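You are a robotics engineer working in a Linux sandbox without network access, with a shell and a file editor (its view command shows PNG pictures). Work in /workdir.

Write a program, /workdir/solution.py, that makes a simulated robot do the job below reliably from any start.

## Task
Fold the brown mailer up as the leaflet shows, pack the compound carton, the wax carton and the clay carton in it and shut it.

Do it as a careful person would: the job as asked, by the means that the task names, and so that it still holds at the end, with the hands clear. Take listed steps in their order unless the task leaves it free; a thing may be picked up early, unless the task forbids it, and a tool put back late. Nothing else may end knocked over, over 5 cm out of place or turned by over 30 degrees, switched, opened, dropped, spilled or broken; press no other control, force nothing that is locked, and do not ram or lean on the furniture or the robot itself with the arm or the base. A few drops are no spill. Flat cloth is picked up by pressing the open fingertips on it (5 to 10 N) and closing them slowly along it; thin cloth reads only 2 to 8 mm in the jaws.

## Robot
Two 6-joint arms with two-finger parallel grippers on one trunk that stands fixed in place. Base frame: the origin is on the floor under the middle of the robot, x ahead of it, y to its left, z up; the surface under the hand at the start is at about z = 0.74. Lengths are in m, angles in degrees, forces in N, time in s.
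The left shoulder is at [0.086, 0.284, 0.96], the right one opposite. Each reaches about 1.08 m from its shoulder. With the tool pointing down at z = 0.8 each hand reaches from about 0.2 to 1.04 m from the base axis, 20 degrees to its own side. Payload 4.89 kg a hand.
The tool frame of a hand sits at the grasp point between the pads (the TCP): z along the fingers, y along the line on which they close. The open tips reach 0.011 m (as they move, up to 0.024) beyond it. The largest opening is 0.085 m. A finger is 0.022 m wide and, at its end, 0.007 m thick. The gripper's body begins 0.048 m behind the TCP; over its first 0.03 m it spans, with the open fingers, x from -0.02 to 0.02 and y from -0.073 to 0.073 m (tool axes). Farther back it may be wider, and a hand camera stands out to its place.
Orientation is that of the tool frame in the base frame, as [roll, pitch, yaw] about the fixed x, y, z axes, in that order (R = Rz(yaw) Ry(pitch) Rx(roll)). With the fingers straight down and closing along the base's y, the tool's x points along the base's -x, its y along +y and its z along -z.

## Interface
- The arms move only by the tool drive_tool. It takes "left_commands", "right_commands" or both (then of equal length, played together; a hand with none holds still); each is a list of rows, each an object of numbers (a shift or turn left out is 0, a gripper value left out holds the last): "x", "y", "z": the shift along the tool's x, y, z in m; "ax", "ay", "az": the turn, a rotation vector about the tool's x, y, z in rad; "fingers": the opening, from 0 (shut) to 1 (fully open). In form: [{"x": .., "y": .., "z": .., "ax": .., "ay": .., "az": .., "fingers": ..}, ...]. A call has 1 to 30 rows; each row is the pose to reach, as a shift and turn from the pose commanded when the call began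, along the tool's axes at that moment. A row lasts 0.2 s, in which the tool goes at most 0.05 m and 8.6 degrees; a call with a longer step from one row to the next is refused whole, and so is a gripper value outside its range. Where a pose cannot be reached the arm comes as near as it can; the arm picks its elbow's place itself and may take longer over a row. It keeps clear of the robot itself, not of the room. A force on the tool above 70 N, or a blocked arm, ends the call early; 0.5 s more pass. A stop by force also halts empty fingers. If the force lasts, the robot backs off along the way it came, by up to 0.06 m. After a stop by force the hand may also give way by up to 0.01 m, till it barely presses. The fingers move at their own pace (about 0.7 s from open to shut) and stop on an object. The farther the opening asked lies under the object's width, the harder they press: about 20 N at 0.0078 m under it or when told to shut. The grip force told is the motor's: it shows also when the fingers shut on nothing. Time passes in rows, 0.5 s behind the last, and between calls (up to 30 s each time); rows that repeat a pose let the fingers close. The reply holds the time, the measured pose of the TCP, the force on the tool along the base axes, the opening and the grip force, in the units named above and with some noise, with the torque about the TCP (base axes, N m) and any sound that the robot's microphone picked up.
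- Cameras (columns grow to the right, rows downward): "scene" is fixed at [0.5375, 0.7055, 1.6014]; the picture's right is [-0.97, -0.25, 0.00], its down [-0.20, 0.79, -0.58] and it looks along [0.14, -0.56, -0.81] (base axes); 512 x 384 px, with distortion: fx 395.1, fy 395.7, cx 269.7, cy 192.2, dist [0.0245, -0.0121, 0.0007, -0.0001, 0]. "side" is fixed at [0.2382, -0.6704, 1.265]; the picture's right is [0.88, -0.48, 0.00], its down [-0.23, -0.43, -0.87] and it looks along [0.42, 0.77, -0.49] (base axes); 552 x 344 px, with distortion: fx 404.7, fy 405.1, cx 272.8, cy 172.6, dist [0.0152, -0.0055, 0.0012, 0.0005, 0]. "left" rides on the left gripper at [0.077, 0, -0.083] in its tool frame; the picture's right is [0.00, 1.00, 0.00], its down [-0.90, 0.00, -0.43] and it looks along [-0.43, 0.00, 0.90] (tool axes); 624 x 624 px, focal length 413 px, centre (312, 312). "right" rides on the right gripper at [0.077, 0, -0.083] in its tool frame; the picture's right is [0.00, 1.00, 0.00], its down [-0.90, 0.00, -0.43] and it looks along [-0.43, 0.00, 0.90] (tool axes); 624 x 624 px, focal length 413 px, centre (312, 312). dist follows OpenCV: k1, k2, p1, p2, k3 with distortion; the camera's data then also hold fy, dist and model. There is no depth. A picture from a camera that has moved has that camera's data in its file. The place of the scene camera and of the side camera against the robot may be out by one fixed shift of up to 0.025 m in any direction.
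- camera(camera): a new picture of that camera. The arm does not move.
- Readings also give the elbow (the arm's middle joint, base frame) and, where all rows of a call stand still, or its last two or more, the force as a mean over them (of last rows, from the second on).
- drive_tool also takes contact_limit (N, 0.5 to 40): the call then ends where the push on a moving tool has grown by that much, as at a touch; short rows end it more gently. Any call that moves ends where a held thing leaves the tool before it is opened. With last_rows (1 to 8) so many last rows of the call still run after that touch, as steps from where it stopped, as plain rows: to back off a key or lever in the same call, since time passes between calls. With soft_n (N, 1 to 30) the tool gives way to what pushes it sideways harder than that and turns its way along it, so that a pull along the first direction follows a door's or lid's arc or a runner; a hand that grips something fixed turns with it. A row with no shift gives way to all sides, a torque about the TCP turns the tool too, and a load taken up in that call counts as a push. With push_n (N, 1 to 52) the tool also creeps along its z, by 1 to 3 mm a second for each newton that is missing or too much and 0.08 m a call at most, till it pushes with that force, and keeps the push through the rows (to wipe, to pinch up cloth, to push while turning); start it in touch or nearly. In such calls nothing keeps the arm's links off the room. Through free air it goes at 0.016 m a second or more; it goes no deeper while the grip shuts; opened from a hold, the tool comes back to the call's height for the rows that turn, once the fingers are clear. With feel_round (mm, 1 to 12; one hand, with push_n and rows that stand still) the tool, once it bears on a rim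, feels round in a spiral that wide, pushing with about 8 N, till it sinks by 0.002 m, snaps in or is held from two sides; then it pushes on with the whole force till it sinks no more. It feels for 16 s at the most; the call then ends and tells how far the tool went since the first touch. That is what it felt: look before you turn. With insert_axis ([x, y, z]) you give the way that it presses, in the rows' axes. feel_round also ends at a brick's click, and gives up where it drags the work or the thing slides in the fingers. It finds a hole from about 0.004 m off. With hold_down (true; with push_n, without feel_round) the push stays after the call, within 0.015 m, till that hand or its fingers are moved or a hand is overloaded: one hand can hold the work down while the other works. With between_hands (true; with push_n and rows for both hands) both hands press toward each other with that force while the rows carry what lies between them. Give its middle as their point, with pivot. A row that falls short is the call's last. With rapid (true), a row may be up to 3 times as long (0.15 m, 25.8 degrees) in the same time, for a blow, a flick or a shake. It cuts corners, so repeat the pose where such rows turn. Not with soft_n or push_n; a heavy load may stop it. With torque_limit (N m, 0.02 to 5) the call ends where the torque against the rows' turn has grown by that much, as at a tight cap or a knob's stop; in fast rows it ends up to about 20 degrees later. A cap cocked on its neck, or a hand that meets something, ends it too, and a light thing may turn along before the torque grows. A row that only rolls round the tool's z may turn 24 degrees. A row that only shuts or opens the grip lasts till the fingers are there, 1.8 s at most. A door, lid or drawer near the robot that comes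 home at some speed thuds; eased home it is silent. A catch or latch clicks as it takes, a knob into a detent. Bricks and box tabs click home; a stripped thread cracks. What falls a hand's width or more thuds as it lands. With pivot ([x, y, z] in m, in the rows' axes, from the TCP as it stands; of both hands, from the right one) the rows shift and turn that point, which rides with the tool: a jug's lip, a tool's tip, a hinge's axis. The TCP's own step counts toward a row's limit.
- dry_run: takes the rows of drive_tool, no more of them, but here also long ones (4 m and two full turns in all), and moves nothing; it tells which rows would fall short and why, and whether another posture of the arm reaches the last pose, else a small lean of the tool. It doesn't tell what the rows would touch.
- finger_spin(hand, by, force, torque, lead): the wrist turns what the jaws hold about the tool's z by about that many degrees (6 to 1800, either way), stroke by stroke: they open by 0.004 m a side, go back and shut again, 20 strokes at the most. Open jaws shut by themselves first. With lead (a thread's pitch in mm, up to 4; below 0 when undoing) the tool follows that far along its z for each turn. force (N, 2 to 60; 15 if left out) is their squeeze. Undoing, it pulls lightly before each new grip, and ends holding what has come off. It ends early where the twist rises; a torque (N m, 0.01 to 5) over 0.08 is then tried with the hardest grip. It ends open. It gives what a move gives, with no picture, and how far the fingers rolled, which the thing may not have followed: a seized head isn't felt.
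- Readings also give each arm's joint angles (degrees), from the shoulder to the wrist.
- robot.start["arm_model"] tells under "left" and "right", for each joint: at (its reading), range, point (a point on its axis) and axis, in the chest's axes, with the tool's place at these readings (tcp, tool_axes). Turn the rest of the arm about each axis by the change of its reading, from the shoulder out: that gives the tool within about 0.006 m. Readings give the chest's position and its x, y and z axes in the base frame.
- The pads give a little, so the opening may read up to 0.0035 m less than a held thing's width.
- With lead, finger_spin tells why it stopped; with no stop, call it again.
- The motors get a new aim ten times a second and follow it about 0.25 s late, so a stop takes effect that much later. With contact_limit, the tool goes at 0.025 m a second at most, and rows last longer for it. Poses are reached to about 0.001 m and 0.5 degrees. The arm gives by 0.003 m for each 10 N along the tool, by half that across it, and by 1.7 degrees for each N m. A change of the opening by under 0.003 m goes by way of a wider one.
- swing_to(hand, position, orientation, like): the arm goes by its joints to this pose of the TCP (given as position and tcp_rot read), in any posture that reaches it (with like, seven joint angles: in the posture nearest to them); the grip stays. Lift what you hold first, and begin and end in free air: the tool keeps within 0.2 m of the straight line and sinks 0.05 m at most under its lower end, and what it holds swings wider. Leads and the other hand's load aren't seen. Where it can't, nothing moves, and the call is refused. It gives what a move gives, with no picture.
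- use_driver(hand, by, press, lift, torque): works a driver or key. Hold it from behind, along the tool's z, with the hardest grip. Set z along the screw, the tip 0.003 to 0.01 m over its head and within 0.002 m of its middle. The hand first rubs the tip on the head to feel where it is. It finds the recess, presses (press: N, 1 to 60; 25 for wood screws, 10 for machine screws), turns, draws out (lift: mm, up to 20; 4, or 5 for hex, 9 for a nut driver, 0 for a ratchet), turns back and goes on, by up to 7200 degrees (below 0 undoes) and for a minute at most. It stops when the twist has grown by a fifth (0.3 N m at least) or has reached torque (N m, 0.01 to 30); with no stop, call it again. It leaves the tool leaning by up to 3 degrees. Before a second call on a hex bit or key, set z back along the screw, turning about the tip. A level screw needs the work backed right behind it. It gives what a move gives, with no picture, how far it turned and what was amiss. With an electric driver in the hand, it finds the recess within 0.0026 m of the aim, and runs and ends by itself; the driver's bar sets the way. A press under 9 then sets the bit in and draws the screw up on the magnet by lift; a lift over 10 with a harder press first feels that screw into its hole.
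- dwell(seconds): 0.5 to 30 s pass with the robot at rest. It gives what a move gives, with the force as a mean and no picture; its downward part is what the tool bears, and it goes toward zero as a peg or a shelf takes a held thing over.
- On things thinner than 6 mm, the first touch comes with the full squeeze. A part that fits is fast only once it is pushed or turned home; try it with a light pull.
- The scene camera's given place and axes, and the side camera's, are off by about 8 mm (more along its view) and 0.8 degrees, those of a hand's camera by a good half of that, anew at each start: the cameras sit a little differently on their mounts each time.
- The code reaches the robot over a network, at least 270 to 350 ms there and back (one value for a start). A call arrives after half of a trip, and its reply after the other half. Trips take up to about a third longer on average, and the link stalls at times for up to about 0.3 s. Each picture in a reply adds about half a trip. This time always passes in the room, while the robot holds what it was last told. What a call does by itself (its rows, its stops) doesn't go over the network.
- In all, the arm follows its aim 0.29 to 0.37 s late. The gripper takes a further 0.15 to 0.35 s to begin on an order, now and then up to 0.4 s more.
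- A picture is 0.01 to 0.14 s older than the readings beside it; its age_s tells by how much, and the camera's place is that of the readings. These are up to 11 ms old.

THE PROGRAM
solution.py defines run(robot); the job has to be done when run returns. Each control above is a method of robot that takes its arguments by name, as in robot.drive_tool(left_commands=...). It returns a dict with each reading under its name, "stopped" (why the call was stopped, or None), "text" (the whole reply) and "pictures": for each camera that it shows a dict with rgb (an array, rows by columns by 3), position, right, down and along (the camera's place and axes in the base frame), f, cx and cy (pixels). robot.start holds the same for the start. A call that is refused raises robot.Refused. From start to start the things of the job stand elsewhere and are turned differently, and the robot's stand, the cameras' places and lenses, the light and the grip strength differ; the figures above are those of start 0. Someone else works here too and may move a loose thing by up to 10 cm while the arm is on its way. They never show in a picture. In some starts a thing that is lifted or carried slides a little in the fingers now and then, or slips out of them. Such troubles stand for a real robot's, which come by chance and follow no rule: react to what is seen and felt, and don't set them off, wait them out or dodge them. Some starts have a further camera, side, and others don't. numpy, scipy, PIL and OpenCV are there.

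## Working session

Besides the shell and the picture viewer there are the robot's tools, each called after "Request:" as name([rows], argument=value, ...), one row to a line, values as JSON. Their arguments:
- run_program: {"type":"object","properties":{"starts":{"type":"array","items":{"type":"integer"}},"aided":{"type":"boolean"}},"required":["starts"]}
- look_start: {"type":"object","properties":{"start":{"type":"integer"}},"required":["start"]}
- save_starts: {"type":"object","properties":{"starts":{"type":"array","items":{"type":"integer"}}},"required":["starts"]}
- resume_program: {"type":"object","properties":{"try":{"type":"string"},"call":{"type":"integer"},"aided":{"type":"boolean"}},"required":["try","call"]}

Start 0 reads:
time_s: 0.0
left_position: [0.523, 0.3719, 1.0613]
left_tcp_rot: [-180.0, 0.0, 180.0]
left_wrist_force: [0.0, 0.2, -0.1]
left_ft_torque: [0.02, 0.0, 0.01]
left_finger_gap: 0.0851
left_finger_force: 0.1
left_joint angles: [-10.8, -5.1, 0.0, 106.9, 101.8, 90.0, -10.8]
left_elbow: [0.0228, 0.4072, 1.3803]
right_position: [0.5997, -0.1558, 1.064]
right_tcp_rot: [-180.0, 0.0, 180.0]
right_wrist_force: [0.6, 0.2, -0.2]
right_ft_torque: [-0.02, 0.03, -0.02]
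right_finger_gap: 0.0856
right_finger_force: 0.0
right_joint angles: [13.2, 13.5, 0.0, 86.3, 99.9, 90.0, 13.2]
right_elbow: [0.1546, -0.3885, 1.3706]
chest position: [0.0002, -0.0001, 0.96]
chest axes: [[1.0, 0.0, 0.0], [0.0, 1.0, 0.0], [0.0, 0.0, 1.0]]
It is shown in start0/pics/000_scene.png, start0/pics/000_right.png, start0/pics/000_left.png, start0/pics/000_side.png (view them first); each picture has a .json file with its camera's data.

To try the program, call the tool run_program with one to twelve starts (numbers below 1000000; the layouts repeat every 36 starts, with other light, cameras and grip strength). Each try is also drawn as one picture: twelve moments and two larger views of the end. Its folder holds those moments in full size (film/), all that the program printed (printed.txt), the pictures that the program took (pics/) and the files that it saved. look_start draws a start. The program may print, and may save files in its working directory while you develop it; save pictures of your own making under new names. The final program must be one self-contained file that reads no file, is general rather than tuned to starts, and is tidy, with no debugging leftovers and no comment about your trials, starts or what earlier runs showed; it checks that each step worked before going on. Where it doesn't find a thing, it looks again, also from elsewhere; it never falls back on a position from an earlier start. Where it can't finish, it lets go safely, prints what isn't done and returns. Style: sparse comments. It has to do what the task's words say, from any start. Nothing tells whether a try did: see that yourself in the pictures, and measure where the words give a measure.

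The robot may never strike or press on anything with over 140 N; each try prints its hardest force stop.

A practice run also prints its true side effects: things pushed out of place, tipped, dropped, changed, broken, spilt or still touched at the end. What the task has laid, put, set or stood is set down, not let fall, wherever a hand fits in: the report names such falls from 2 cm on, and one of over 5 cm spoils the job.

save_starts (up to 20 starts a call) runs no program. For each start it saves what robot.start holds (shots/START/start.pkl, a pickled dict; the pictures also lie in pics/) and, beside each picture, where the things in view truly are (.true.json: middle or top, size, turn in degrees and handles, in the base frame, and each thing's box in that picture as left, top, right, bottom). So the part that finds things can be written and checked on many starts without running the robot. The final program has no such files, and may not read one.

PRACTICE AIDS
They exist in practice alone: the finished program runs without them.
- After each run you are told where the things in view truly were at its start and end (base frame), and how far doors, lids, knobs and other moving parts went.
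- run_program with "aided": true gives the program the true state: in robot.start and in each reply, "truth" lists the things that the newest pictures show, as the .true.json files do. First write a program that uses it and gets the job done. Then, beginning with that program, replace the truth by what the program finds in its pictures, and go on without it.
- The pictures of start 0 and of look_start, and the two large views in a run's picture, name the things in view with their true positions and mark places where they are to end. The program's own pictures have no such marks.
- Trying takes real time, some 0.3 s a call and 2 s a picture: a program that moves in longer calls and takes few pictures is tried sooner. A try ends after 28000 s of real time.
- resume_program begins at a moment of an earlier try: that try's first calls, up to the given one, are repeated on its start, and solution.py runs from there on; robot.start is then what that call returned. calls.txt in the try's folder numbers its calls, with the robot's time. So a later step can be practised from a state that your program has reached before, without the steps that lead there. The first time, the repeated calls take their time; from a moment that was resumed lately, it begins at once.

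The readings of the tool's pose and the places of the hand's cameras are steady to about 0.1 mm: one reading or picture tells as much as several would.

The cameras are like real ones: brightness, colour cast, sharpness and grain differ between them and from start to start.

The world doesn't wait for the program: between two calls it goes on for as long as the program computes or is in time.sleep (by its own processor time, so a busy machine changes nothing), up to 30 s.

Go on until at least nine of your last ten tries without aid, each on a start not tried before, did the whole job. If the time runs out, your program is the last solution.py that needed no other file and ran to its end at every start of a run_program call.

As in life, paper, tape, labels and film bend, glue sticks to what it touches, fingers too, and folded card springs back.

```bash
cd /workdir; ls -laR . | head -50; nproc; free -g; python3 -c "import cv2, scipy, numpy; print(cv2.__version__, scipy.__version__, numpy.__version__)"
```

```text
.:
total 16
drwxr-xr-x  4 agent agent 4096 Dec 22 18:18 .
drwxr-xr-x 22 root  root  4096 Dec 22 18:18 ..
drwxr-xr-x  2 agent agent 4096 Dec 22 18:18 pics
drwxr-xr-x  3 agent agent 4096 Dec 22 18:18 start0

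./pics:
total 8
drwxr-xr-x 2 agent agent 4096 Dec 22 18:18 .
drwxr-xr-x 4 agent agent 4096 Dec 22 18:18 ..

./start0:
total 12
drwxr-xr-x 3 agent agent 4096 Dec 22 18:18 .
drwxr-xr-x 4 agent agent 4096 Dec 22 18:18 ..
drwxr-xr-x 2 agent agent 4096 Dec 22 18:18 pics

./start0/pics:
total 1456
drwxr-xr-x 2 agent agent   4096 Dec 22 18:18 .
drwxr-xr-x 3 agent agent   4096 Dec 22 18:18 ..
-rw-r--r-- 1 agent agent    195 Jan  1  1970 000_left.json
-rw-r--r-- 1 agent agent 454907 Jan  1  1970 000_left.png
-rw-r--r-- 1 agent agent    194 Jan  1  1970 000_right.json
-rw-r--r-- 1 agent agent 443734 Jan  1  1970 000_right.png
-rw-r--r-- 1 agent agent    278 Jan  1  1970 000_scene.json
-rw-r--r-- 1 agent agent 279674 Jan  1  1970 000_scene.png
-rw-r--r-- 1 agent agent    275 Jan  1  1970 000_side.json
-rw-r--r-- 1 agent agent 274442 Jan  1  1970 000_side.png
2
               total        used        free      shared  buff/cache   available
Mem:               3           0           3           0           0           3
Swap:              0           0           0
4.12.0 1.16.1 2.3.5
```

View /workdir/start0/pics/000_scene.png

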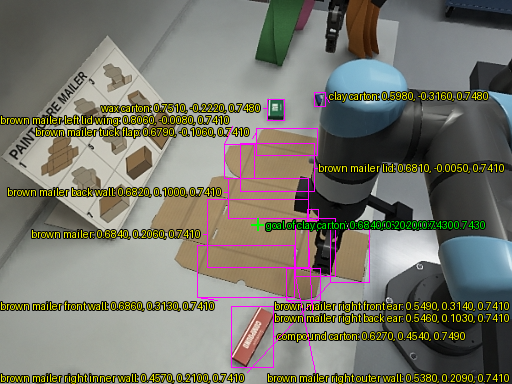

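View /workdir/start0/pics/000_right.png

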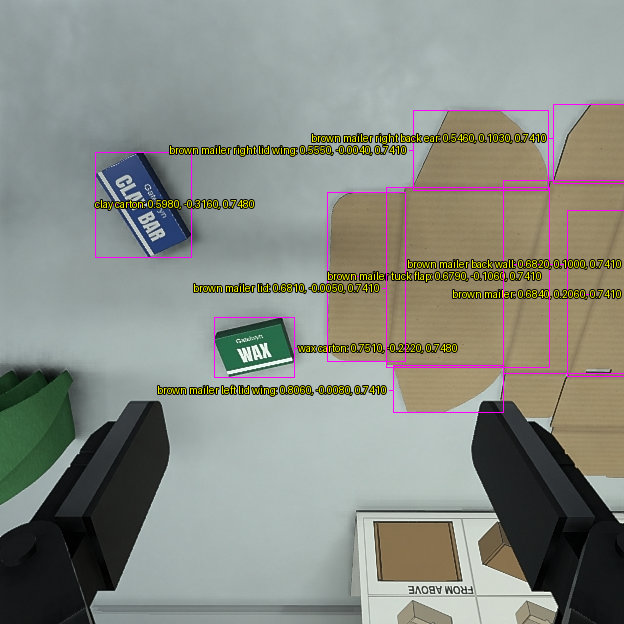

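View /workdir/start0/pics/000_left.png

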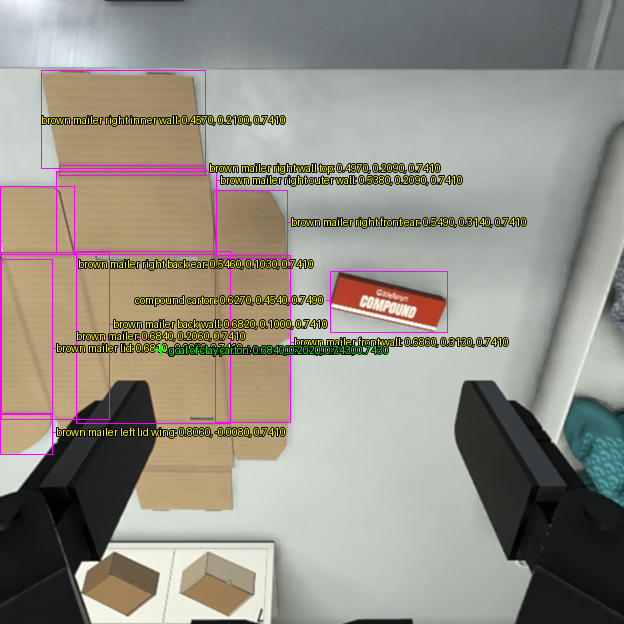

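View /workdir/start0/pics/000_side.png

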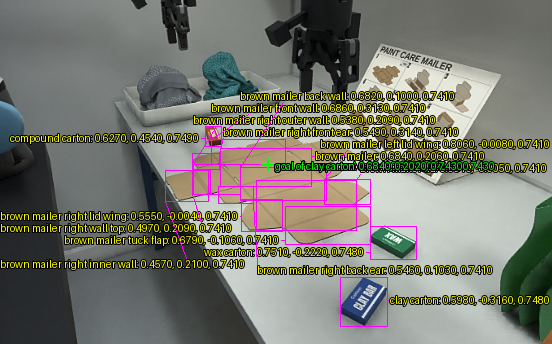

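Request:
save_starts(starts=[0,1,2,3,4,5,6,7,8,9,10,11,12,13,14,15,16,17])

```text
shots/0: start.pkl, pics/000_scene.true.json, pics/000_right.true.json, pics/000_left.true.json, pics/000_side.true.json
shots/1: start.pkl, pics/000_scene.true.json, pics/000_right.true.json, pics/000_left.true.json, pics/000_side.true.json
shots/2: start.pkl, pics/000_scene.true.json, pics/000_right.true.json, pics/000_left.true.json, pics/000_side.true.json
shots/3: start.pkl, pics/000_scene.true.json, pics/000_right.true.json, pics/000_left.true.json, pics/000_side.true.json
shots/4: start.pkl, pics/000_scene.true.json, pics/000_right.true.json, pics/000_left.true.json, pics/000_side.true.json
shots/5: start.pkl, pics/000_scene.true.json, pics/000_right.true.json, pics/000_left.true.json, pics/000_side.true.json
shots/6: start.pkl, pics/000_scene.true.json, pics/000_right.true.json, pics/000_left.true.json, pics/000_side.true.json
shots/7: start.pkl, pics/000_scene.true.json, pics/000_right.true.json, pics/000_left.true.json, pics/000_side.true.json
shots/8: start.pkl, pics/000_scene.true.json, pics/000_right.true.json, pics/000_left.true.json, pics/000_side.true.json
shots/9: start.pkl, pics/000_scene.true.json, pics/000_right.true.json, pics/000_left.true.json, pics/000_side.true.json
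shots/10: start.pkl, pics/000_scene.true.json, pics/000_right.true.json, pics/000_left.true.json, pics/000_side.true.json
shots/11: start.pkl, pics/000_scene.true.json, pics/000_right.true.json, pics/000_left.true.json, pics/000_side.true.json
shots/12: start.pkl, pics/000_scene.true.json, pics/000_right.true.json, pics/000_left.true.json, pics/000_side.true.json
shots/13: start.pkl, pics/000_scene.true.json, pics/000_right.true.json, pics/000_left.true.json, pics/000_side.true.json
shots/14: start.pkl, pics/000_scene.true.json, pics/000_right.true.json, pics/000_left.true.json, pics/000_side.true.json
shots/15: start.pkl, pics/000_scene.true.json, pics/000_right.true.json, pics/000_left.true.json, pics/000_side.true.json
shots/16: start.pkl, pics/000_scene.true.json, pics/000_right.true.json, pics/000_left.true.json, pics/000_side.true.json
shots/17: start.pkl, pics/000_scene.true.json, pics/000_right.true.json, pics/000_left.true.json, pics/000_side.true.json
```

```bash
cd /workdir; cat start0/pics/*.json; ls shots shots/0 shots/0/pics
```

```text
{"position": [0.4454, 0.3717, 1.1447], "right": [-0.0023, 1.0, 0.0015], "down": [0.9032, 0.0014, 0.4293], "along": [0.4293, 0.0023, -0.9032], "f": 413.4, "cx": 312.0, "cy": 312.0, "age_s": 0.051}{"position": [0.5231, -0.1566, 1.1464], "right": [-0.0025, 1.0, 0.0017], "down": [0.903, 0.0015, 0.4295], "along": [0.4295, 0.0025, -0.903], "f": 413.4, "cx": 312.0, "cy": 312.0, "age_s": 0.048}{"position": [0.5375, 0.7055, 1.6014], "right": [-0.9686, -0.2485, 0.0], "down": [-0.2019, 0.7869, -0.5831], "along": [0.1449, -0.5648, -0.8124], "f": 395.1, "cx": 269.7, "cy": 192.2, "fy": 395.7, "dist": [0.0245, -0.0121, 0.0007, -0.0001, 0], "model": "radial", "age_s": 0.032}{"position": [0.2382, -0.6704, 1.265], "right": [0.8799, -0.4752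, 0.0], "down": [-0.2311, -0.428, -0.8737], "along": [0.4152, 0.7688, -0.4864], "f": 404.7, "cx": 272.8, "cy": 172.6, "fy": 405.1, "dist": [0.0152, -0.0055, 0.0012, 0.0005, 0], "model": "radial", "age_s": 0.019}shots:
0
1
10
11
12
13
14
15
16
17
2
3
4
5
6
7
8
9

shots/0:
pics
start.pkl

shots/0/pics:
000_left.json
000_left.png
000_left.true.json
000_right.json
000_right.png
000_right.true.json
000_scene.json
000_scene.png
000_scene.true.json
000_side.json
000_side.png
000_side.true.json
```

```bash
cd /workdir; python3 -c "
import json,pickle
for c in ['scene','right','left','side']:
    d=json.load(open(f'shots/0/pics/000_{c}.true.json'))
    print(c, type(d))
    if isinstance(d,list):
        for t in d: print(t)
    else: print(json.dumps(d)[:6000])
s=pickle.load(open('shots/0/start.pkl','rb'))
for k,v in s.items():
    if k=='pictures':
        for c,p in v.items(): print(c,{kk:(vv.shape if kk=='rgb' else vv) for kk,vv in p.items()})
    else: print(k,':',v)
"
```

```text
scene <class 'dict'>
{"time_s": 0.0, "things": [{"name": "brown mailer", "centre": [0.684, 0.206, 0.741], "size": [0.216, 0.138, 0.003], "yaw": 179.0, "tilt": 0, "foot_top_z": [0.74, 0.743], "box": [207, 199, 308, 267]}, {"name": "compound carton", "centre": [0.627, 0.454, 0.749], "size": [0.115, 0.036, 0.018], "yaw": 76.0, "tilt": 0, "foot_top_z": [0.74, 0.758], "box": [231, 306, 273, 367]}, {"name": "brown mailer inside", "top": [0.684, 0.202, 0.743], "size": [0.172, 0.111], "yaw": 179.0}, {"name": "wax carton", "centre": [0.751, -0.222, 0.748], "size": [0.075, 0.05, 0.017], "yaw": 104.0, "tilt": 0, "foot_top_z": [0.74, 0.757], "box": [267, 99, 284, 120]}, {"name": "clay carton", "centre": [0.598, -0.316, 0.748], "size": [0.085, 0.045, 0.016], "yaw": 24.0, "tilt": 0, "foot_top_z": [0.74, 0.756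], "box": [314, 92, 325, 106]}, {"name": "brown mailer right front ear", "centre": [0.549, 0.314, 0.741], "handles": [[0.524, 0.31, 0.741]], "moves": "turns", "axis": [0.02, 1.0, 0.0], "pivot": [0.581, 0.315, 0.741], "now": -0.0, "shut_open": [90.0, 0.0], "box": [286, 268, 320, 300]}, {"name": "brown mailer tuck flap", "centre": [0.679, -0.106, 0.741], "handles": [[0.679, -0.132, 0.741]], "moves": "turns", "axis": [-1.0, 0.02, 0.0], "pivot": [0.68, -0.072, 0.741], "now": -0.0, "shut_open": [90.0, 0.0], "box": [256, 128, 317, 155]}, {"name": "brown mailer right lid wing", "centre": [0.555, -0.004, 0.741], "handles": [[0.525, -0.017, 0.741]], "moves": "turns", "axis": [0.02, 1.0, 0.0], "pivot": [0.584, -0.002, 0.741], "now": 0.0, "shut_open": [90.0, 0.0]}, {"name": "brown mailer right outer wall", "centre": [0.538, 0.209, 0.741], "moves": "turns", "axis": [0.02, 1.0, 0.0], "pivot": [0.576, 0.208, 0.741], "now": 0.0, "shut_open": [90.0, 0.0], "box": [295, 218, 335, 276]}, {"name": "brown mailer right wall top", "centre": [0.497, 0.209, 0.741], "moves": "turns", "axis": [0.02, 1.0, 0.0], "pivot": [0.501, 0.209, 0.741], "now": 0.0, "shut_open": [90.0, 0.0]}, {"name": "brown mailer front wall", "centre": [0.686, 0.313, 0.741], "moves": "turns", "axis": [1.0, -0.02, 0.0], "pivot": [0.685, 0.275, 0.741], "now": 0.0, "shut_open": [90.0, 0.0], "box": [197, 245, 294, 297]}, {"name": "brown mailer right inner wall", "centre": [0.457, 0.21, 0.741], "handles": [[0.428, 0.21, 0.741]], "moves": "turns", "axis": [0.02, 1.0, 0.0], "pivot": [0.494, 0.209, 0.741], "now": 0.0, "shut_open": [90.0, 0.0], "box": [330, 229, 369, 282]}, {"name": "brown mailer lid", "centre": [0.681, -0.005, 0.741], "moves": "turns", "axis": [-1.0, 0.02, 0.0], "pivot": [0.682, 0.062, 0.741], "now": 0.0, "shut_open":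 [90.0, 0.0], "box": [240, 143, 314, 191]}, {"name": "brown mailer left lid wing", "centre": [0.806, -0.008, 0.741], "handles": [[0.835, -0.022, 0.741]], "moves": "turns", "axis": [-0.02, -1.0, 0.0], "pivot": [0.778, -0.005, 0.741], "now": 0.0, "shut_open": [90.0, 0.0], "box": [224, 144, 254, 178]}, {"name": "brown mailer right back ear", "centre": [0.546, 0.103, 0.741], "handles": [[0.521, 0.108, 0.741]], "moves": "turns", "axis": [0.02, 1.0, 0.0], "pivot": [0.577, 0.101, 0.741], "now": 0.0, "shut_open": [90.0, 0.0], "box": [307, 209, 318, 220]}, {"name": "brown mailer back wall", "centre": [0.682, 0.1, 0.741], "moves": "turns", "axis": [-1.0, 0.02, 0.0], "pivot": [0.683, 0.137, 0.741], "now": -0.0, "shut_open": [90.0, 0.0], "box": [228, 178, 308, 218]}]}
right <class 'dict'>
{"time_s": 0.0, "things": [{"name": "brown mailer", "centre": [0.684, 0.206, 0.741], "size": [0.216, 0.138, 0.003], "yaw": 179.0, "tilt": 0, "foot_top_z": [0.74, 0.743], "box": [567, 210, 624, 376]}, {"name": "compound carton", "centre": [0.627, 0.454, 0.749], "size": [0.115, 0.036, 0.018], "yaw": 76.0, "tilt": 0, "foot_top_z": [0.74, 0.758]}, {"name": "brown mailer inside", "top": [0.684, 0.202, 0.743], "size": [0.172, 0.111], "yaw": 179.0}, {"name": "wax carton", "centre": [0.751, -0.222, 0.748], "size": [0.075, 0.05, 0.017], "yaw": 104.0, "tilt": 0, "foot_top_z": [0.74, 0.757], "box": [214, 317, 294, 377]}, {"name": "clay carton", "centre": [0.598, -0.316, 0.748], "size": [0.085, 0.045, 0.016], "yaw": 24.0, "tilt": 0, "foot_top_z": [0.74, 0.756], "box": [95, 152, 191, 257]}, {"name": "brown mailer right front ear", "centre": [0.549, 0.314, 0.741], "handles": [[0.524, 0.31, 0.741]], "moves": "turns", "axis": [0.02, 1.0, 0.0], "pivot": [0.581, 0.315, 0.741], "now": -0.0, "shut_open": [90.0, 0.0]},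 {"name": "brown mailer tuck flap", "centre": [0.679, -0.106, 0.741], "handles": [[0.679, -0.132, 0.741]], "moves": "turns", "axis": [-1.0, 0.02, 0.0], "pivot": [0.68, -0.072, 0.741], "now": -0.0, "shut_open": [90.0, 0.0], "box": [327, 192, 405, 361]}, {"name": "brown mailer right lid wing", "centre": [0.555, -0.004, 0.741], "handles": [[0.525, -0.017, 0.741]], "moves": "turns", "axis": [0.02, 1.0, 0.0], "pivot": [0.584, -0.002, 0.741], "now": 0.0, "shut_open": [90.0, 0.0], "box": [413, 110, 548, 190]}, {"name": "brown mailer right outer wall", "centre": [0.538, 0.209, 0.741], "moves": "turns", "axis": [0.02, 1.0, 0.0], "pivot": [0.576, 0.208, 0.741], "now": 0.0, "shut_open": [90.0, 0.0]}, {"name": "brown mailer right wall top", "centre": [0.497, 0.209, 0.741], "moves": "turns", "axis": [0.02, 1.0, 0.0], "pivot": [0.501, 0.209, 0.741], "now": 0.0, "shut_open": [90.0, 0.0]}, {"name": "brown mailer front wall", "centre": [0.686, 0.313, 0.741], "moves": "turns", "axis": [1.0, -0.02, 0.0], "pivot": [0.685, 0.275, 0.741], "now": 0.0, "shut_open": [90.0, 0.0]}, {"name": "brown mailer right inner wall", "centre": [0.457, 0.21, 0.741], "handles": [[0.428, 0.21, 0.741]], "moves": "turns", "axis": [0.02, 1.0, 0.0], "pivot": [0.494, 0.209, 0.741], "now": 0.0, "shut_open": [90.0, 0.0]}, {"name": "brown mailer lid", "centre": [0.681, -0.005, 0.741], "moves": "turns", "axis": [-1.0, 0.02, 0.0], "pivot": [0.682, 0.062, 0.741], "now": 0.0, "shut_open": [90.0, 0.0], "box": [386, 187, 549, 367]}, {"name": "brown mailer left lid wing", "centre": [0.806, -0.008, 0.741], "handles": [[0.835, -0.022, 0.741]], "moves": "turns", "axis": [-0.02, -1.0, 0.0], "pivot": [0.778, -0.005, 0.741], "now": 0.0, "shut_open": [90.0, 0.0], "box": [393, 365, 503, 412]}, {"name": "brown mailer right back ear",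 "centre": [0.546, 0.103, 0.741], "handles": [[0.521, 0.108, 0.741]], "moves": "turns", "axis": [0.02, 1.0, 0.0], "pivot": [0.577, 0.101, 0.741], "now": 0.0, "shut_open": [90.0, 0.0], "box": [553, 104, 624, 183]}, {"name": "brown mailer back wall", "centre": [0.682, 0.1, 0.741], "moves": "turns", "axis": [-1.0, 0.02, 0.0], "pivot": [0.683, 0.137, 0.741], "now": -0.0, "shut_open": [90.0, 0.0], "box": [503, 180, 624, 373]}]}
left <class 'dict'>
{"time_s": 0.0, "things": [{"name": "brown mailer", "centre": [0.684, 0.206, 0.741], "size": [0.216, 0.138, 0.003], "yaw": 179.0, "tilt": 0, "foot_top_z": [0.74, 0.743], "box": [76, 251, 230, 423]}, {"name": "compound carton", "centre": [0.627, 0.454, 0.749], "size": [0.115, 0.036, 0.018], "yaw": 76.0, "tilt": 0, "foot_top_z": [0.74, 0.758], "box": [330, 271, 447, 332]}, {"name": "brown mailer inside", "top": [0.684, 0.202, 0.743], "size": [0.172, 0.111], "yaw": 179.0}, {"name": "wax carton", "centre": [0.751, -0.222, 0.748], "size": [0.075, 0.05, 0.017], "yaw": 104.0, "tilt": 0, "foot_top_z": [0.74, 0.757]}, {"name": "clay carton", "centre": [0.598, -0.316, 0.748], "size": [0.085, 0.045, 0.016], "yaw": 24.0, "tilt": 0, "foot_top_z": [0.74, 0.756]}, {"name": "brown mailer right front ear", "centre": [0.549, 0.314, 0.741], "handles": [[0.524, 0.31, 0.741]], "moves": "turns", "axis": [0.02, 1.0, 0.0], "pivot": [0.581, 0.315, 0.741], "now": -0.0, "shut_open": [90.0, 0.0], "box": [213, 190, 287, 258]}, {"name": "brown mailer tuck flap", "centre": [0.679, -0.106, 0.741], "handles": [[0.679, -0.132, 0.741]], "moves": "turns", "axis": [-1.0, 0.02, 0.0], "pivot": [0.68, -0.072, 0.741], "now": -0.0, "shut_open": [90.0, 0.0]}, {"name": "brown mailer right lid wing", "centre": [0.555, -0.004, 0.741], "handles": [[0.525, -0.017, 0.741]], "moves":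 "turns", "axis": [0.02, 1.0, 0.0], "pivot": [0.584, -0.002, 0.741], "now": 0.0, "shut_open": [90.0, 0.0]}, {"name": "brown mailer right outer wall", "centre": [0.538, 0.209, 0.741], "moves": "turns", "axis": [0.02, 1.0, 0.0], "pivot": [0.576, 0.208, 0.741], "now": 0.0, "shut_open": [90.0, 0.0], "box": [56, 171, 216, 254]}, {"name": "brown mailer right wall top", "centre": [0.497, 0.209, 0.741], "moves": "turns", "axis": [0.02, 1.0, 0.0], "pivot": [0.501, 0.209, 0.741], "now": 0.0, "shut_open": [90.0, 0.0], "box": [59, 165, 205, 175]}, {"name": "brown mailer front wall", "centre": [0.686, 0.313, 0.741], "moves": "turns", "axis": [1.0, -0.02, 0.0], "pivot": [0.685, 0.275, 0.741], "now": 0.0, "shut_open": [90.0, 0.0], "box": [215, 255, 290, 422]}, {"name": "brown mailer right inner wall", "centre": [0.457, 0.21, 0.741], "handles": [[0.428, 0.21, 0.741]], "moves": "turns", "axis": [0.02, 1.0, 0.0], "pivot": [0.494, 0.209, 0.741], "now": 0.0, "shut_open": [90.0, 0.0], "box": [41, 70, 205, 168]}, {"name": "brown mailer lid", "centre": [0.681, -0.005, 0.741], "moves": "turns", "axis": [-1.0, 0.02, 0.0], "pivot": [0.682, 0.062, 0.741], "now": 0.0, "shut_open": [90.0, 0.0], "box": [0, 259, 52, 414]}, {"name": "brown mailer left lid wing", "centre": [0.806, -0.008, 0.741], "handles": [[0.835, -0.022, 0.741]], "moves": "turns", "axis": [-0.02, -1.0, 0.0], "pivot": [0.778, -0.005, 0.741], "now": 0.0, "shut_open": [90.0, 0.0], "box": [0, 413, 52, 454]}, {"name": "brown mailer right back ear", "centre": [0.546, 0.103, 0.741], "handles": [[0.521, 0.108, 0.741]], "moves": "turns", "axis": [0.02, 1.0, 0.0], "pivot": [0.577, 0.101, 0.741], "now": 0.0, "shut_open": [90.0, 0.0], "box": [0, 186, 74, 254]}, {"name": "brown mailer back wall", "centre": [0.682, 0.1, 0.741], "moves": "turns", "axis":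 [-1.0, 0.02, 0.0], "pivot": [0.683, 0.137, 0.741], "now": -0.0, "shut_open": [90.0, 0.0], "box": [1, 252, 109, 419]}]}
side <class 'dict'>
{"time_s": 0.0, "things": [{"name": "brown mailer", "centre": [0.684, 0.206, 0.741], "size": [0.216, 0.138, 0.003], "yaw": 179.0, "tilt": 0, "foot_top_z": [0.74, 0.743], "box": [220, 148, 311, 186]}, {"name": "compound carton", "centre": [0.627, 0.454, 0.749], "size": [0.115, 0.036, 0.018], "yaw": 76.0, "tilt": 0, "foot_top_z": [0.74, 0.758], "box": [205, 126, 221, 146]}, {"name": "brown mailer inside", "top": [0.684, 0.202, 0.743], "size": [0.172, 0.111], "yaw": 179.0}, {"name": "wax carton", "centre": [0.751, -0.222, 0.748], "size": [0.075, 0.05, 0.017], "yaw": 104.0, "tilt": 0, "foot_top_z": [0.74, 0.757], "box": [370, 226, 416, 259]}, {"name": "clay carton", "centre": [0.598, -0.316, 0.748], "size": [0.085, 0.045, 0.016], "yaw": 24.0, "tilt": 0, "foot_top_z": [0.74, 0.756], "box": [340, 277, 387, 326]}, {"name": "brown mailer right front ear", "centre": [0.549, 0.314, 0.741], "handles": [[0.524, 0.31, 0.741]], "moves": "turns", "axis": [0.02, 1.0, 0.0], "pivot": [0.581, 0.315, 0.741], "now": -0.0, "shut_open": [90.0, 0.0], "box": [192, 153, 219, 169]}, {"name": "brown mailer tuck flap", "centre": [0.679, -0.106, 0.741], "handles": [[0.679, -0.132, 0.741]], "moves": "turns", "axis": [-1.0, 0.02, 0.0], "pivot": [0.68, -0.072, 0.741], "now": -0.0, "shut_open": [90.0, 0.0], "box": [285, 206, 370, 244]}, {"name": "brown mailer right lid wing", "centre": [0.555, -0.004, 0.741], "handles": [[0.525, -0.017, 0.741]], "moves": "turns", "axis": [0.02, 1.0, 0.0], "pivot": [0.584, -0.002, 0.741], "now": 0.0, "shut_open": [90.0, 0.0], "box": [241, 199, 282, 231]}, {"name": "brown mailer right outer wall", "centre": [0.538, 0.209, 0.741], "moves":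 "turns", "axis": [0.02, 1.0, 0.0], "pivot": [0.576, 0.208, 0.741], "now": 0.0, "shut_open": [90.0, 0.0], "box": [193, 164, 240, 194]}, {"name": "brown mailer right wall top", "centre": [0.497, 0.209, 0.741], "moves": "turns", "axis": [0.02, 1.0, 0.0], "pivot": [0.501, 0.209, 0.741], "now": 0.0, "shut_open": [90.0, 0.0], "box": [192, 170, 210, 194]}, {"name": "brown mailer front wall", "centre": [0.686, 0.313, 0.741], "moves": "turns", "axis": [1.0, -0.02, 0.0], "pivot": [0.685, 0.275, 0.741], "now": 0.0, "shut_open": [90.0, 0.0], "box": [211, 139, 285, 164]}, {"name": "brown mailer right inner wall", "centre": [0.457, 0.21, 0.741], "handles": [[0.428, 0.21, 0.741]], "moves": "turns", "axis": [0.02, 1.0, 0.0], "pivot": [0.494, 0.209, 0.741], "now": 0.0, "shut_open": [90.0, 0.0], "box": [165, 170, 208, 201]}, {"name": "brown mailer lid", "centre": [0.681, -0.005, 0.741], "moves": "turns", "axis": [-1.0, 0.02, 0.0], "pivot": [0.682, 0.062, 0.741], "now": 0.0, "shut_open": [90.0, 0.0], "box": [256, 180, 356, 230]}, {"name": "brown mailer left lid wing", "centre": [0.806, -0.008, 0.741], "handles": [[0.835, -0.022, 0.741]], "moves": "turns", "axis": [-0.02, -1.0, 0.0], "pivot": [0.778, -0.005, 0.741], "now": 0.0, "shut_open": [90.0, 0.0], "box": [324, 179, 370, 204]}, {"name": "brown mailer right back ear", "centre": [0.546, 0.103, 0.741], "handles": [[0.521, 0.108, 0.741]], "moves": "turns", "axis": [0.02, 1.0, 0.0], "pivot": [0.577, 0.101, 0.741], "now": 0.0, "shut_open": [90.0, 0.0], "box": [218, 186, 253, 203]}, {"name": "brown mailer back wall", "centre": [0.682, 0.1, 0.741], "moves": "turns", "axis": [-1.0, 0.02, 0.0], "pivot": [0.683, 0.137, 0.741], "now": -0.0, "shut_open": [90.0, 0.0], "box": [240, 167, 326, 200]}]}
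stopped : None
text : time_s: 0.0
left_position: [0.523, 0.3719, 1.0613]
left_tcp_rot: [-180.0, 0.0, 180.0]
left_wrist_force: [0.0, 0.2, -0.1]
left_ft_torque: [0.02, 0.0, 0.01]
left_finger_gap: 0.0851
left_finger_force: 0.1
left_joint angles: [-10.8, -5.1, 0.0, 106.9, 101.8, 90.0, -10.8]
left_elbow: [0.0228, 0.4072, 1.3803]
right_position: [0.5997, -0.1558, 1.064]
right_tcp_rot: [-180.0, 0.0, 180.0]
right_wrist_force: [0.6, 0.2, -0.2]
right_ft_torque: [-0.02, 0.03, -0.02]
right_finger_gap: 0.0856
right_finger_force: 0.0
right_joint angles: [13.2, 13.5, 0.0, 86.3, 99.9, 90.0, 13.2]
right_elbow: [0.1546, -0.3885, 1.3706]
chest position: [0.0002, -0.0001, 0.96]
chest axes: [[1.0, 0.0, 0.0], [0.0, 1.0, 0.0], [0.0, 0.0, 1.0]]
time_s : 0.0
left_position : [0.523, 0.3719, 1.0613]
left_tcp_rot : [-180.0, 0.0, 180.0]
left_wrist_force : [0.0, 0.2, -0.1]
left_ft_torque : [0.02, 0.0, 0.01]
left_finger_gap : 0.0851
left_finger_force : 0.1
left_joint angles : [-10.8, -5.1, 0.0, 106.9, 101.8, 90.0, -10.8]
left_elbow : [0.0228, 0.4072, 1.3803]
right_position : [0.5997, -0.1558, 1.064]
right_tcp_rot : [-180.0, 0.0, 180.0]
right_wrist_force : [0.6, 0.2, -0.2]
right_ft_torque : [-0.02, 0.03, -0.02]
right_finger_gap : 0.0856
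right_finger_force : 0.0
right_joint angles : [13.2, 13.5, 0.0, 86.3, 99.9, 90.0, 13.2]
right_elbow : [0.1546, -0.3885, 1.3706]
chest position : [0.0002, -0.0001, 0.96]
chest axes : [[1.0, 0.0, 0.0], [0.0, 1.0, 0.0], [0.0, 0.0, 1.0]]
scene {'position': array([0.5375, 0.7055, 1.6014]), 'right': array([-0.9686, -0.2485,  0.    ]), 'down': array([-0.2019,  0.7869, -0.5831]), 'along': array([ 0.1449, -0.5648, -0.8124]), 'f': 395.1, 'cx': 269.7, 'cy': 192.2, 'fy': 395.7, 'dist': array([ 0.0245, -0.0121,  0.0007, -0.0001,  0.    ]), 'model': 'radial', 'age_s': 0.032, 'rgb': (384, 512, 3)}
right {'position': array([ 0.5231, -0.1566,  1.1464]), 'right': array([-0.0025,  1.    ,  0.0017]), 'down': array([0.903 , 0.0015, 0.4295]), 'along': array([ 0.4295,  0.0025, -0.903 ]), 'f': 413.4, 'cx': 312.0, 'cy': 312.0, 'age_s': 0.048, 'rgb': (624, 624, 3)}
left {'position': array([0.4454, 0.3717, 1.1447]), 'right': array([-0.0023,  1.    ,  0.0015]), 'down': array([0.9032, 0.0014, 0.4293]), 'along': array([ 0.4293,  0.0023, -0.9032]), 'f': 413.4, 'cx': 312.0, 'cy': 312.0, 'age_s': 0.051, 'rgb': (624, 624, 3)}
side {'position': array([ 0.2382, -0.6704,  1.265 ]), 'right': array([ 0.8799, -0.4752,  0.    ]), 'down': array([-0.2311, -0.428 , -0.8737]), 'along': array([ 0.4152,  0.7688, -0.4864]), 'f': 404.7, 'cx': 272.8, 'cy': 172.6, 'fy': 405.1, 'dist': array([ 0.0152, -0.0055,  0.0012,  0.0005,  0.    ]), 'model': 'radial', 'age_s': 0.019, 'rgb': (344, 552, 3)}
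arm_model : {'left': {'at': [-10.79, -5.12, 0.0, 106.89, 101.77, 90.0, -10.79], 'range': [[-170.0, 170.0], [-95.0, 112.0], [0.0, 0.0], [2.0, 164.0], [-66.0, 273.0], [-170.0, 170.0], [-175.0, 175.0]], 'point': [[0.06, 0.42, 0.0], [0.0858, 0.2844, 0.0], [0.0858, 0.2844, 0.0], [0.024, 0.406, 0.4233], [0.401, 0.4778, 0.3434], [0.4248, 0.3531, 0.3434], [0.523, 0.3718, 0.2434]], 'axis': [[0.0, 0.0, -1.0], [-0.1871, 0.9823, 0.0], [0.0, 0.0, 0.0], [-0.1871, 0.9823, 0.0], [0.1871, -0.9823, 0.0], [0.9823, 0.1871, 0.0001], [-0.0001, 0.0, 1.0]], 'slides': [False, False, False, False, False, False, False], 'tcp': [0.523, 0.3718, 0.1013], 'tool_axes': [[-1.0, 0.0, -0.0001], [0.0, 1.0, 0.0], [0.0001, 0.0, -1.0]]}, 'right': {'at': [13.19, 13.55, 0.0, 86.32, 99.88, 90.0, 13.19], 'range': [[-170.0, 170.0], [-95.0, 112.0], [0.0, 0.0], [2.0, 164.0], [-66.0, 273.0], [-170.0, 170.0], [-175.0, 175.0]], 'point': [[0.06, -0.42, 0.0], [0.0285, -0.2856, 0.0], [0.0285, -0.2856, 0.0], [0.1553, -0.3905, 0.4132], [0.5314, -0.3023, 0.346], [0.5024, -0.1787, 0.346], [0.5997, -0.1559, 0.246]], 'axis': [[0.0, 0.0, 1.0], [-0.2282, 0.9736, 0.0], [0.0, 0.0, 0.0], [-0.2282, 0.9736, 0.0], [0.2282, -0.9736, 0.0], [-0.9736, -0.2282, -0.0001], [0.0001, 0.0001, -1.0]], 'slides': [False, False, False, False, False, False, False], 'tcp': [0.5998, -0.1559, 0.1039], 'tool_axes': [[-1.0, 0.0, -0.0001], [0.0, 1.0, 0.0001], [0.0001, 0.0001, -1.0]]}}
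```

Request:
save_starts(starts=[18,19,20,21,22,23,24,25,26,27,28,29,30,31,32,33,34,35])

```text
shots/18: start.pkl, pics/000_scene.true.json, pics/000_right.true.json, pics/000_left.true.json, pics/000_side.true.json
shots/19: start.pkl, pics/000_scene.true.json, pics/000_right.true.json, pics/000_left.true.json, pics/000_side.true.json
shots/20: start.pkl, pics/000_scene.true.json, pics/000_right.true.json, pics/000_left.true.json, pics/000_side.true.json
shots/21: start.pkl, pics/000_scene.true.json, pics/000_right.true.json, pics/000_left.true.json, pics/000_side.true.json
shots/22: start.pkl, pics/000_scene.true.json, pics/000_right.true.json, pics/000_left.true.json, pics/000_side.true.json
shots/23: start.pkl, pics/000_scene.true.json, pics/000_right.true.json, pics/000_left.true.json, pics/000_side.true.json
shots/24: start.pkl, pics/000_scene.true.json, pics/000_right.true.json, pics/000_left.true.json, pics/000_side.true.json
shots/25: start.pkl, pics/000_scene.true.json, pics/000_right.true.json, pics/000_left.true.json, pics/000_side.true.json
shots/26: start.pkl, pics/000_scene.true.json, pics/000_right.true.json, pics/000_left.true.json, pics/000_side.true.json
shots/27: start.pkl, pics/000_scene.true.json, pics/000_right.true.json, pics/000_left.true.json, pics/000_side.true.json
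shots/28: start.pkl, pics/000_scene.true.json, pics/000_right.true.json, pics/000_left.true.json, pics/000_side.true.json
shots/29: start.pkl, pics/000_scene.true.json, pics/000_right.true.json, pics/000_left.true.json, pics/000_side.true.json
shots/30: start.pkl, pics/000_scene.true.json, pics/000_right.true.json, pics/000_left.true.json, pics/000_side.true.json
shots/31: start.pkl, pics/000_scene.true.json, pics/000_right.true.json, pics/000_left.true.json, pics/000_side.true.json
shots/32: start.pkl, pics/000_scene.true.json, pics/000_right.true.json, pics/000_left.true.json, pics/000_side.true.json
shots/33: start.pkl, pics/000_scene.true.json, pics/000_right.true.json, pics/000_left.true.json, pics/000_side.true.json
shots/34: start.pkl, pics/000_scene.true.json, pics/000_right.true.json, pics/000_left.true.json, pics/000_side.true.json
shots/35: start.pkl, pics/000_scene.true.json, pics/000_right.true.json, pics/000_left.true.json, pics/000_side.true.json
```

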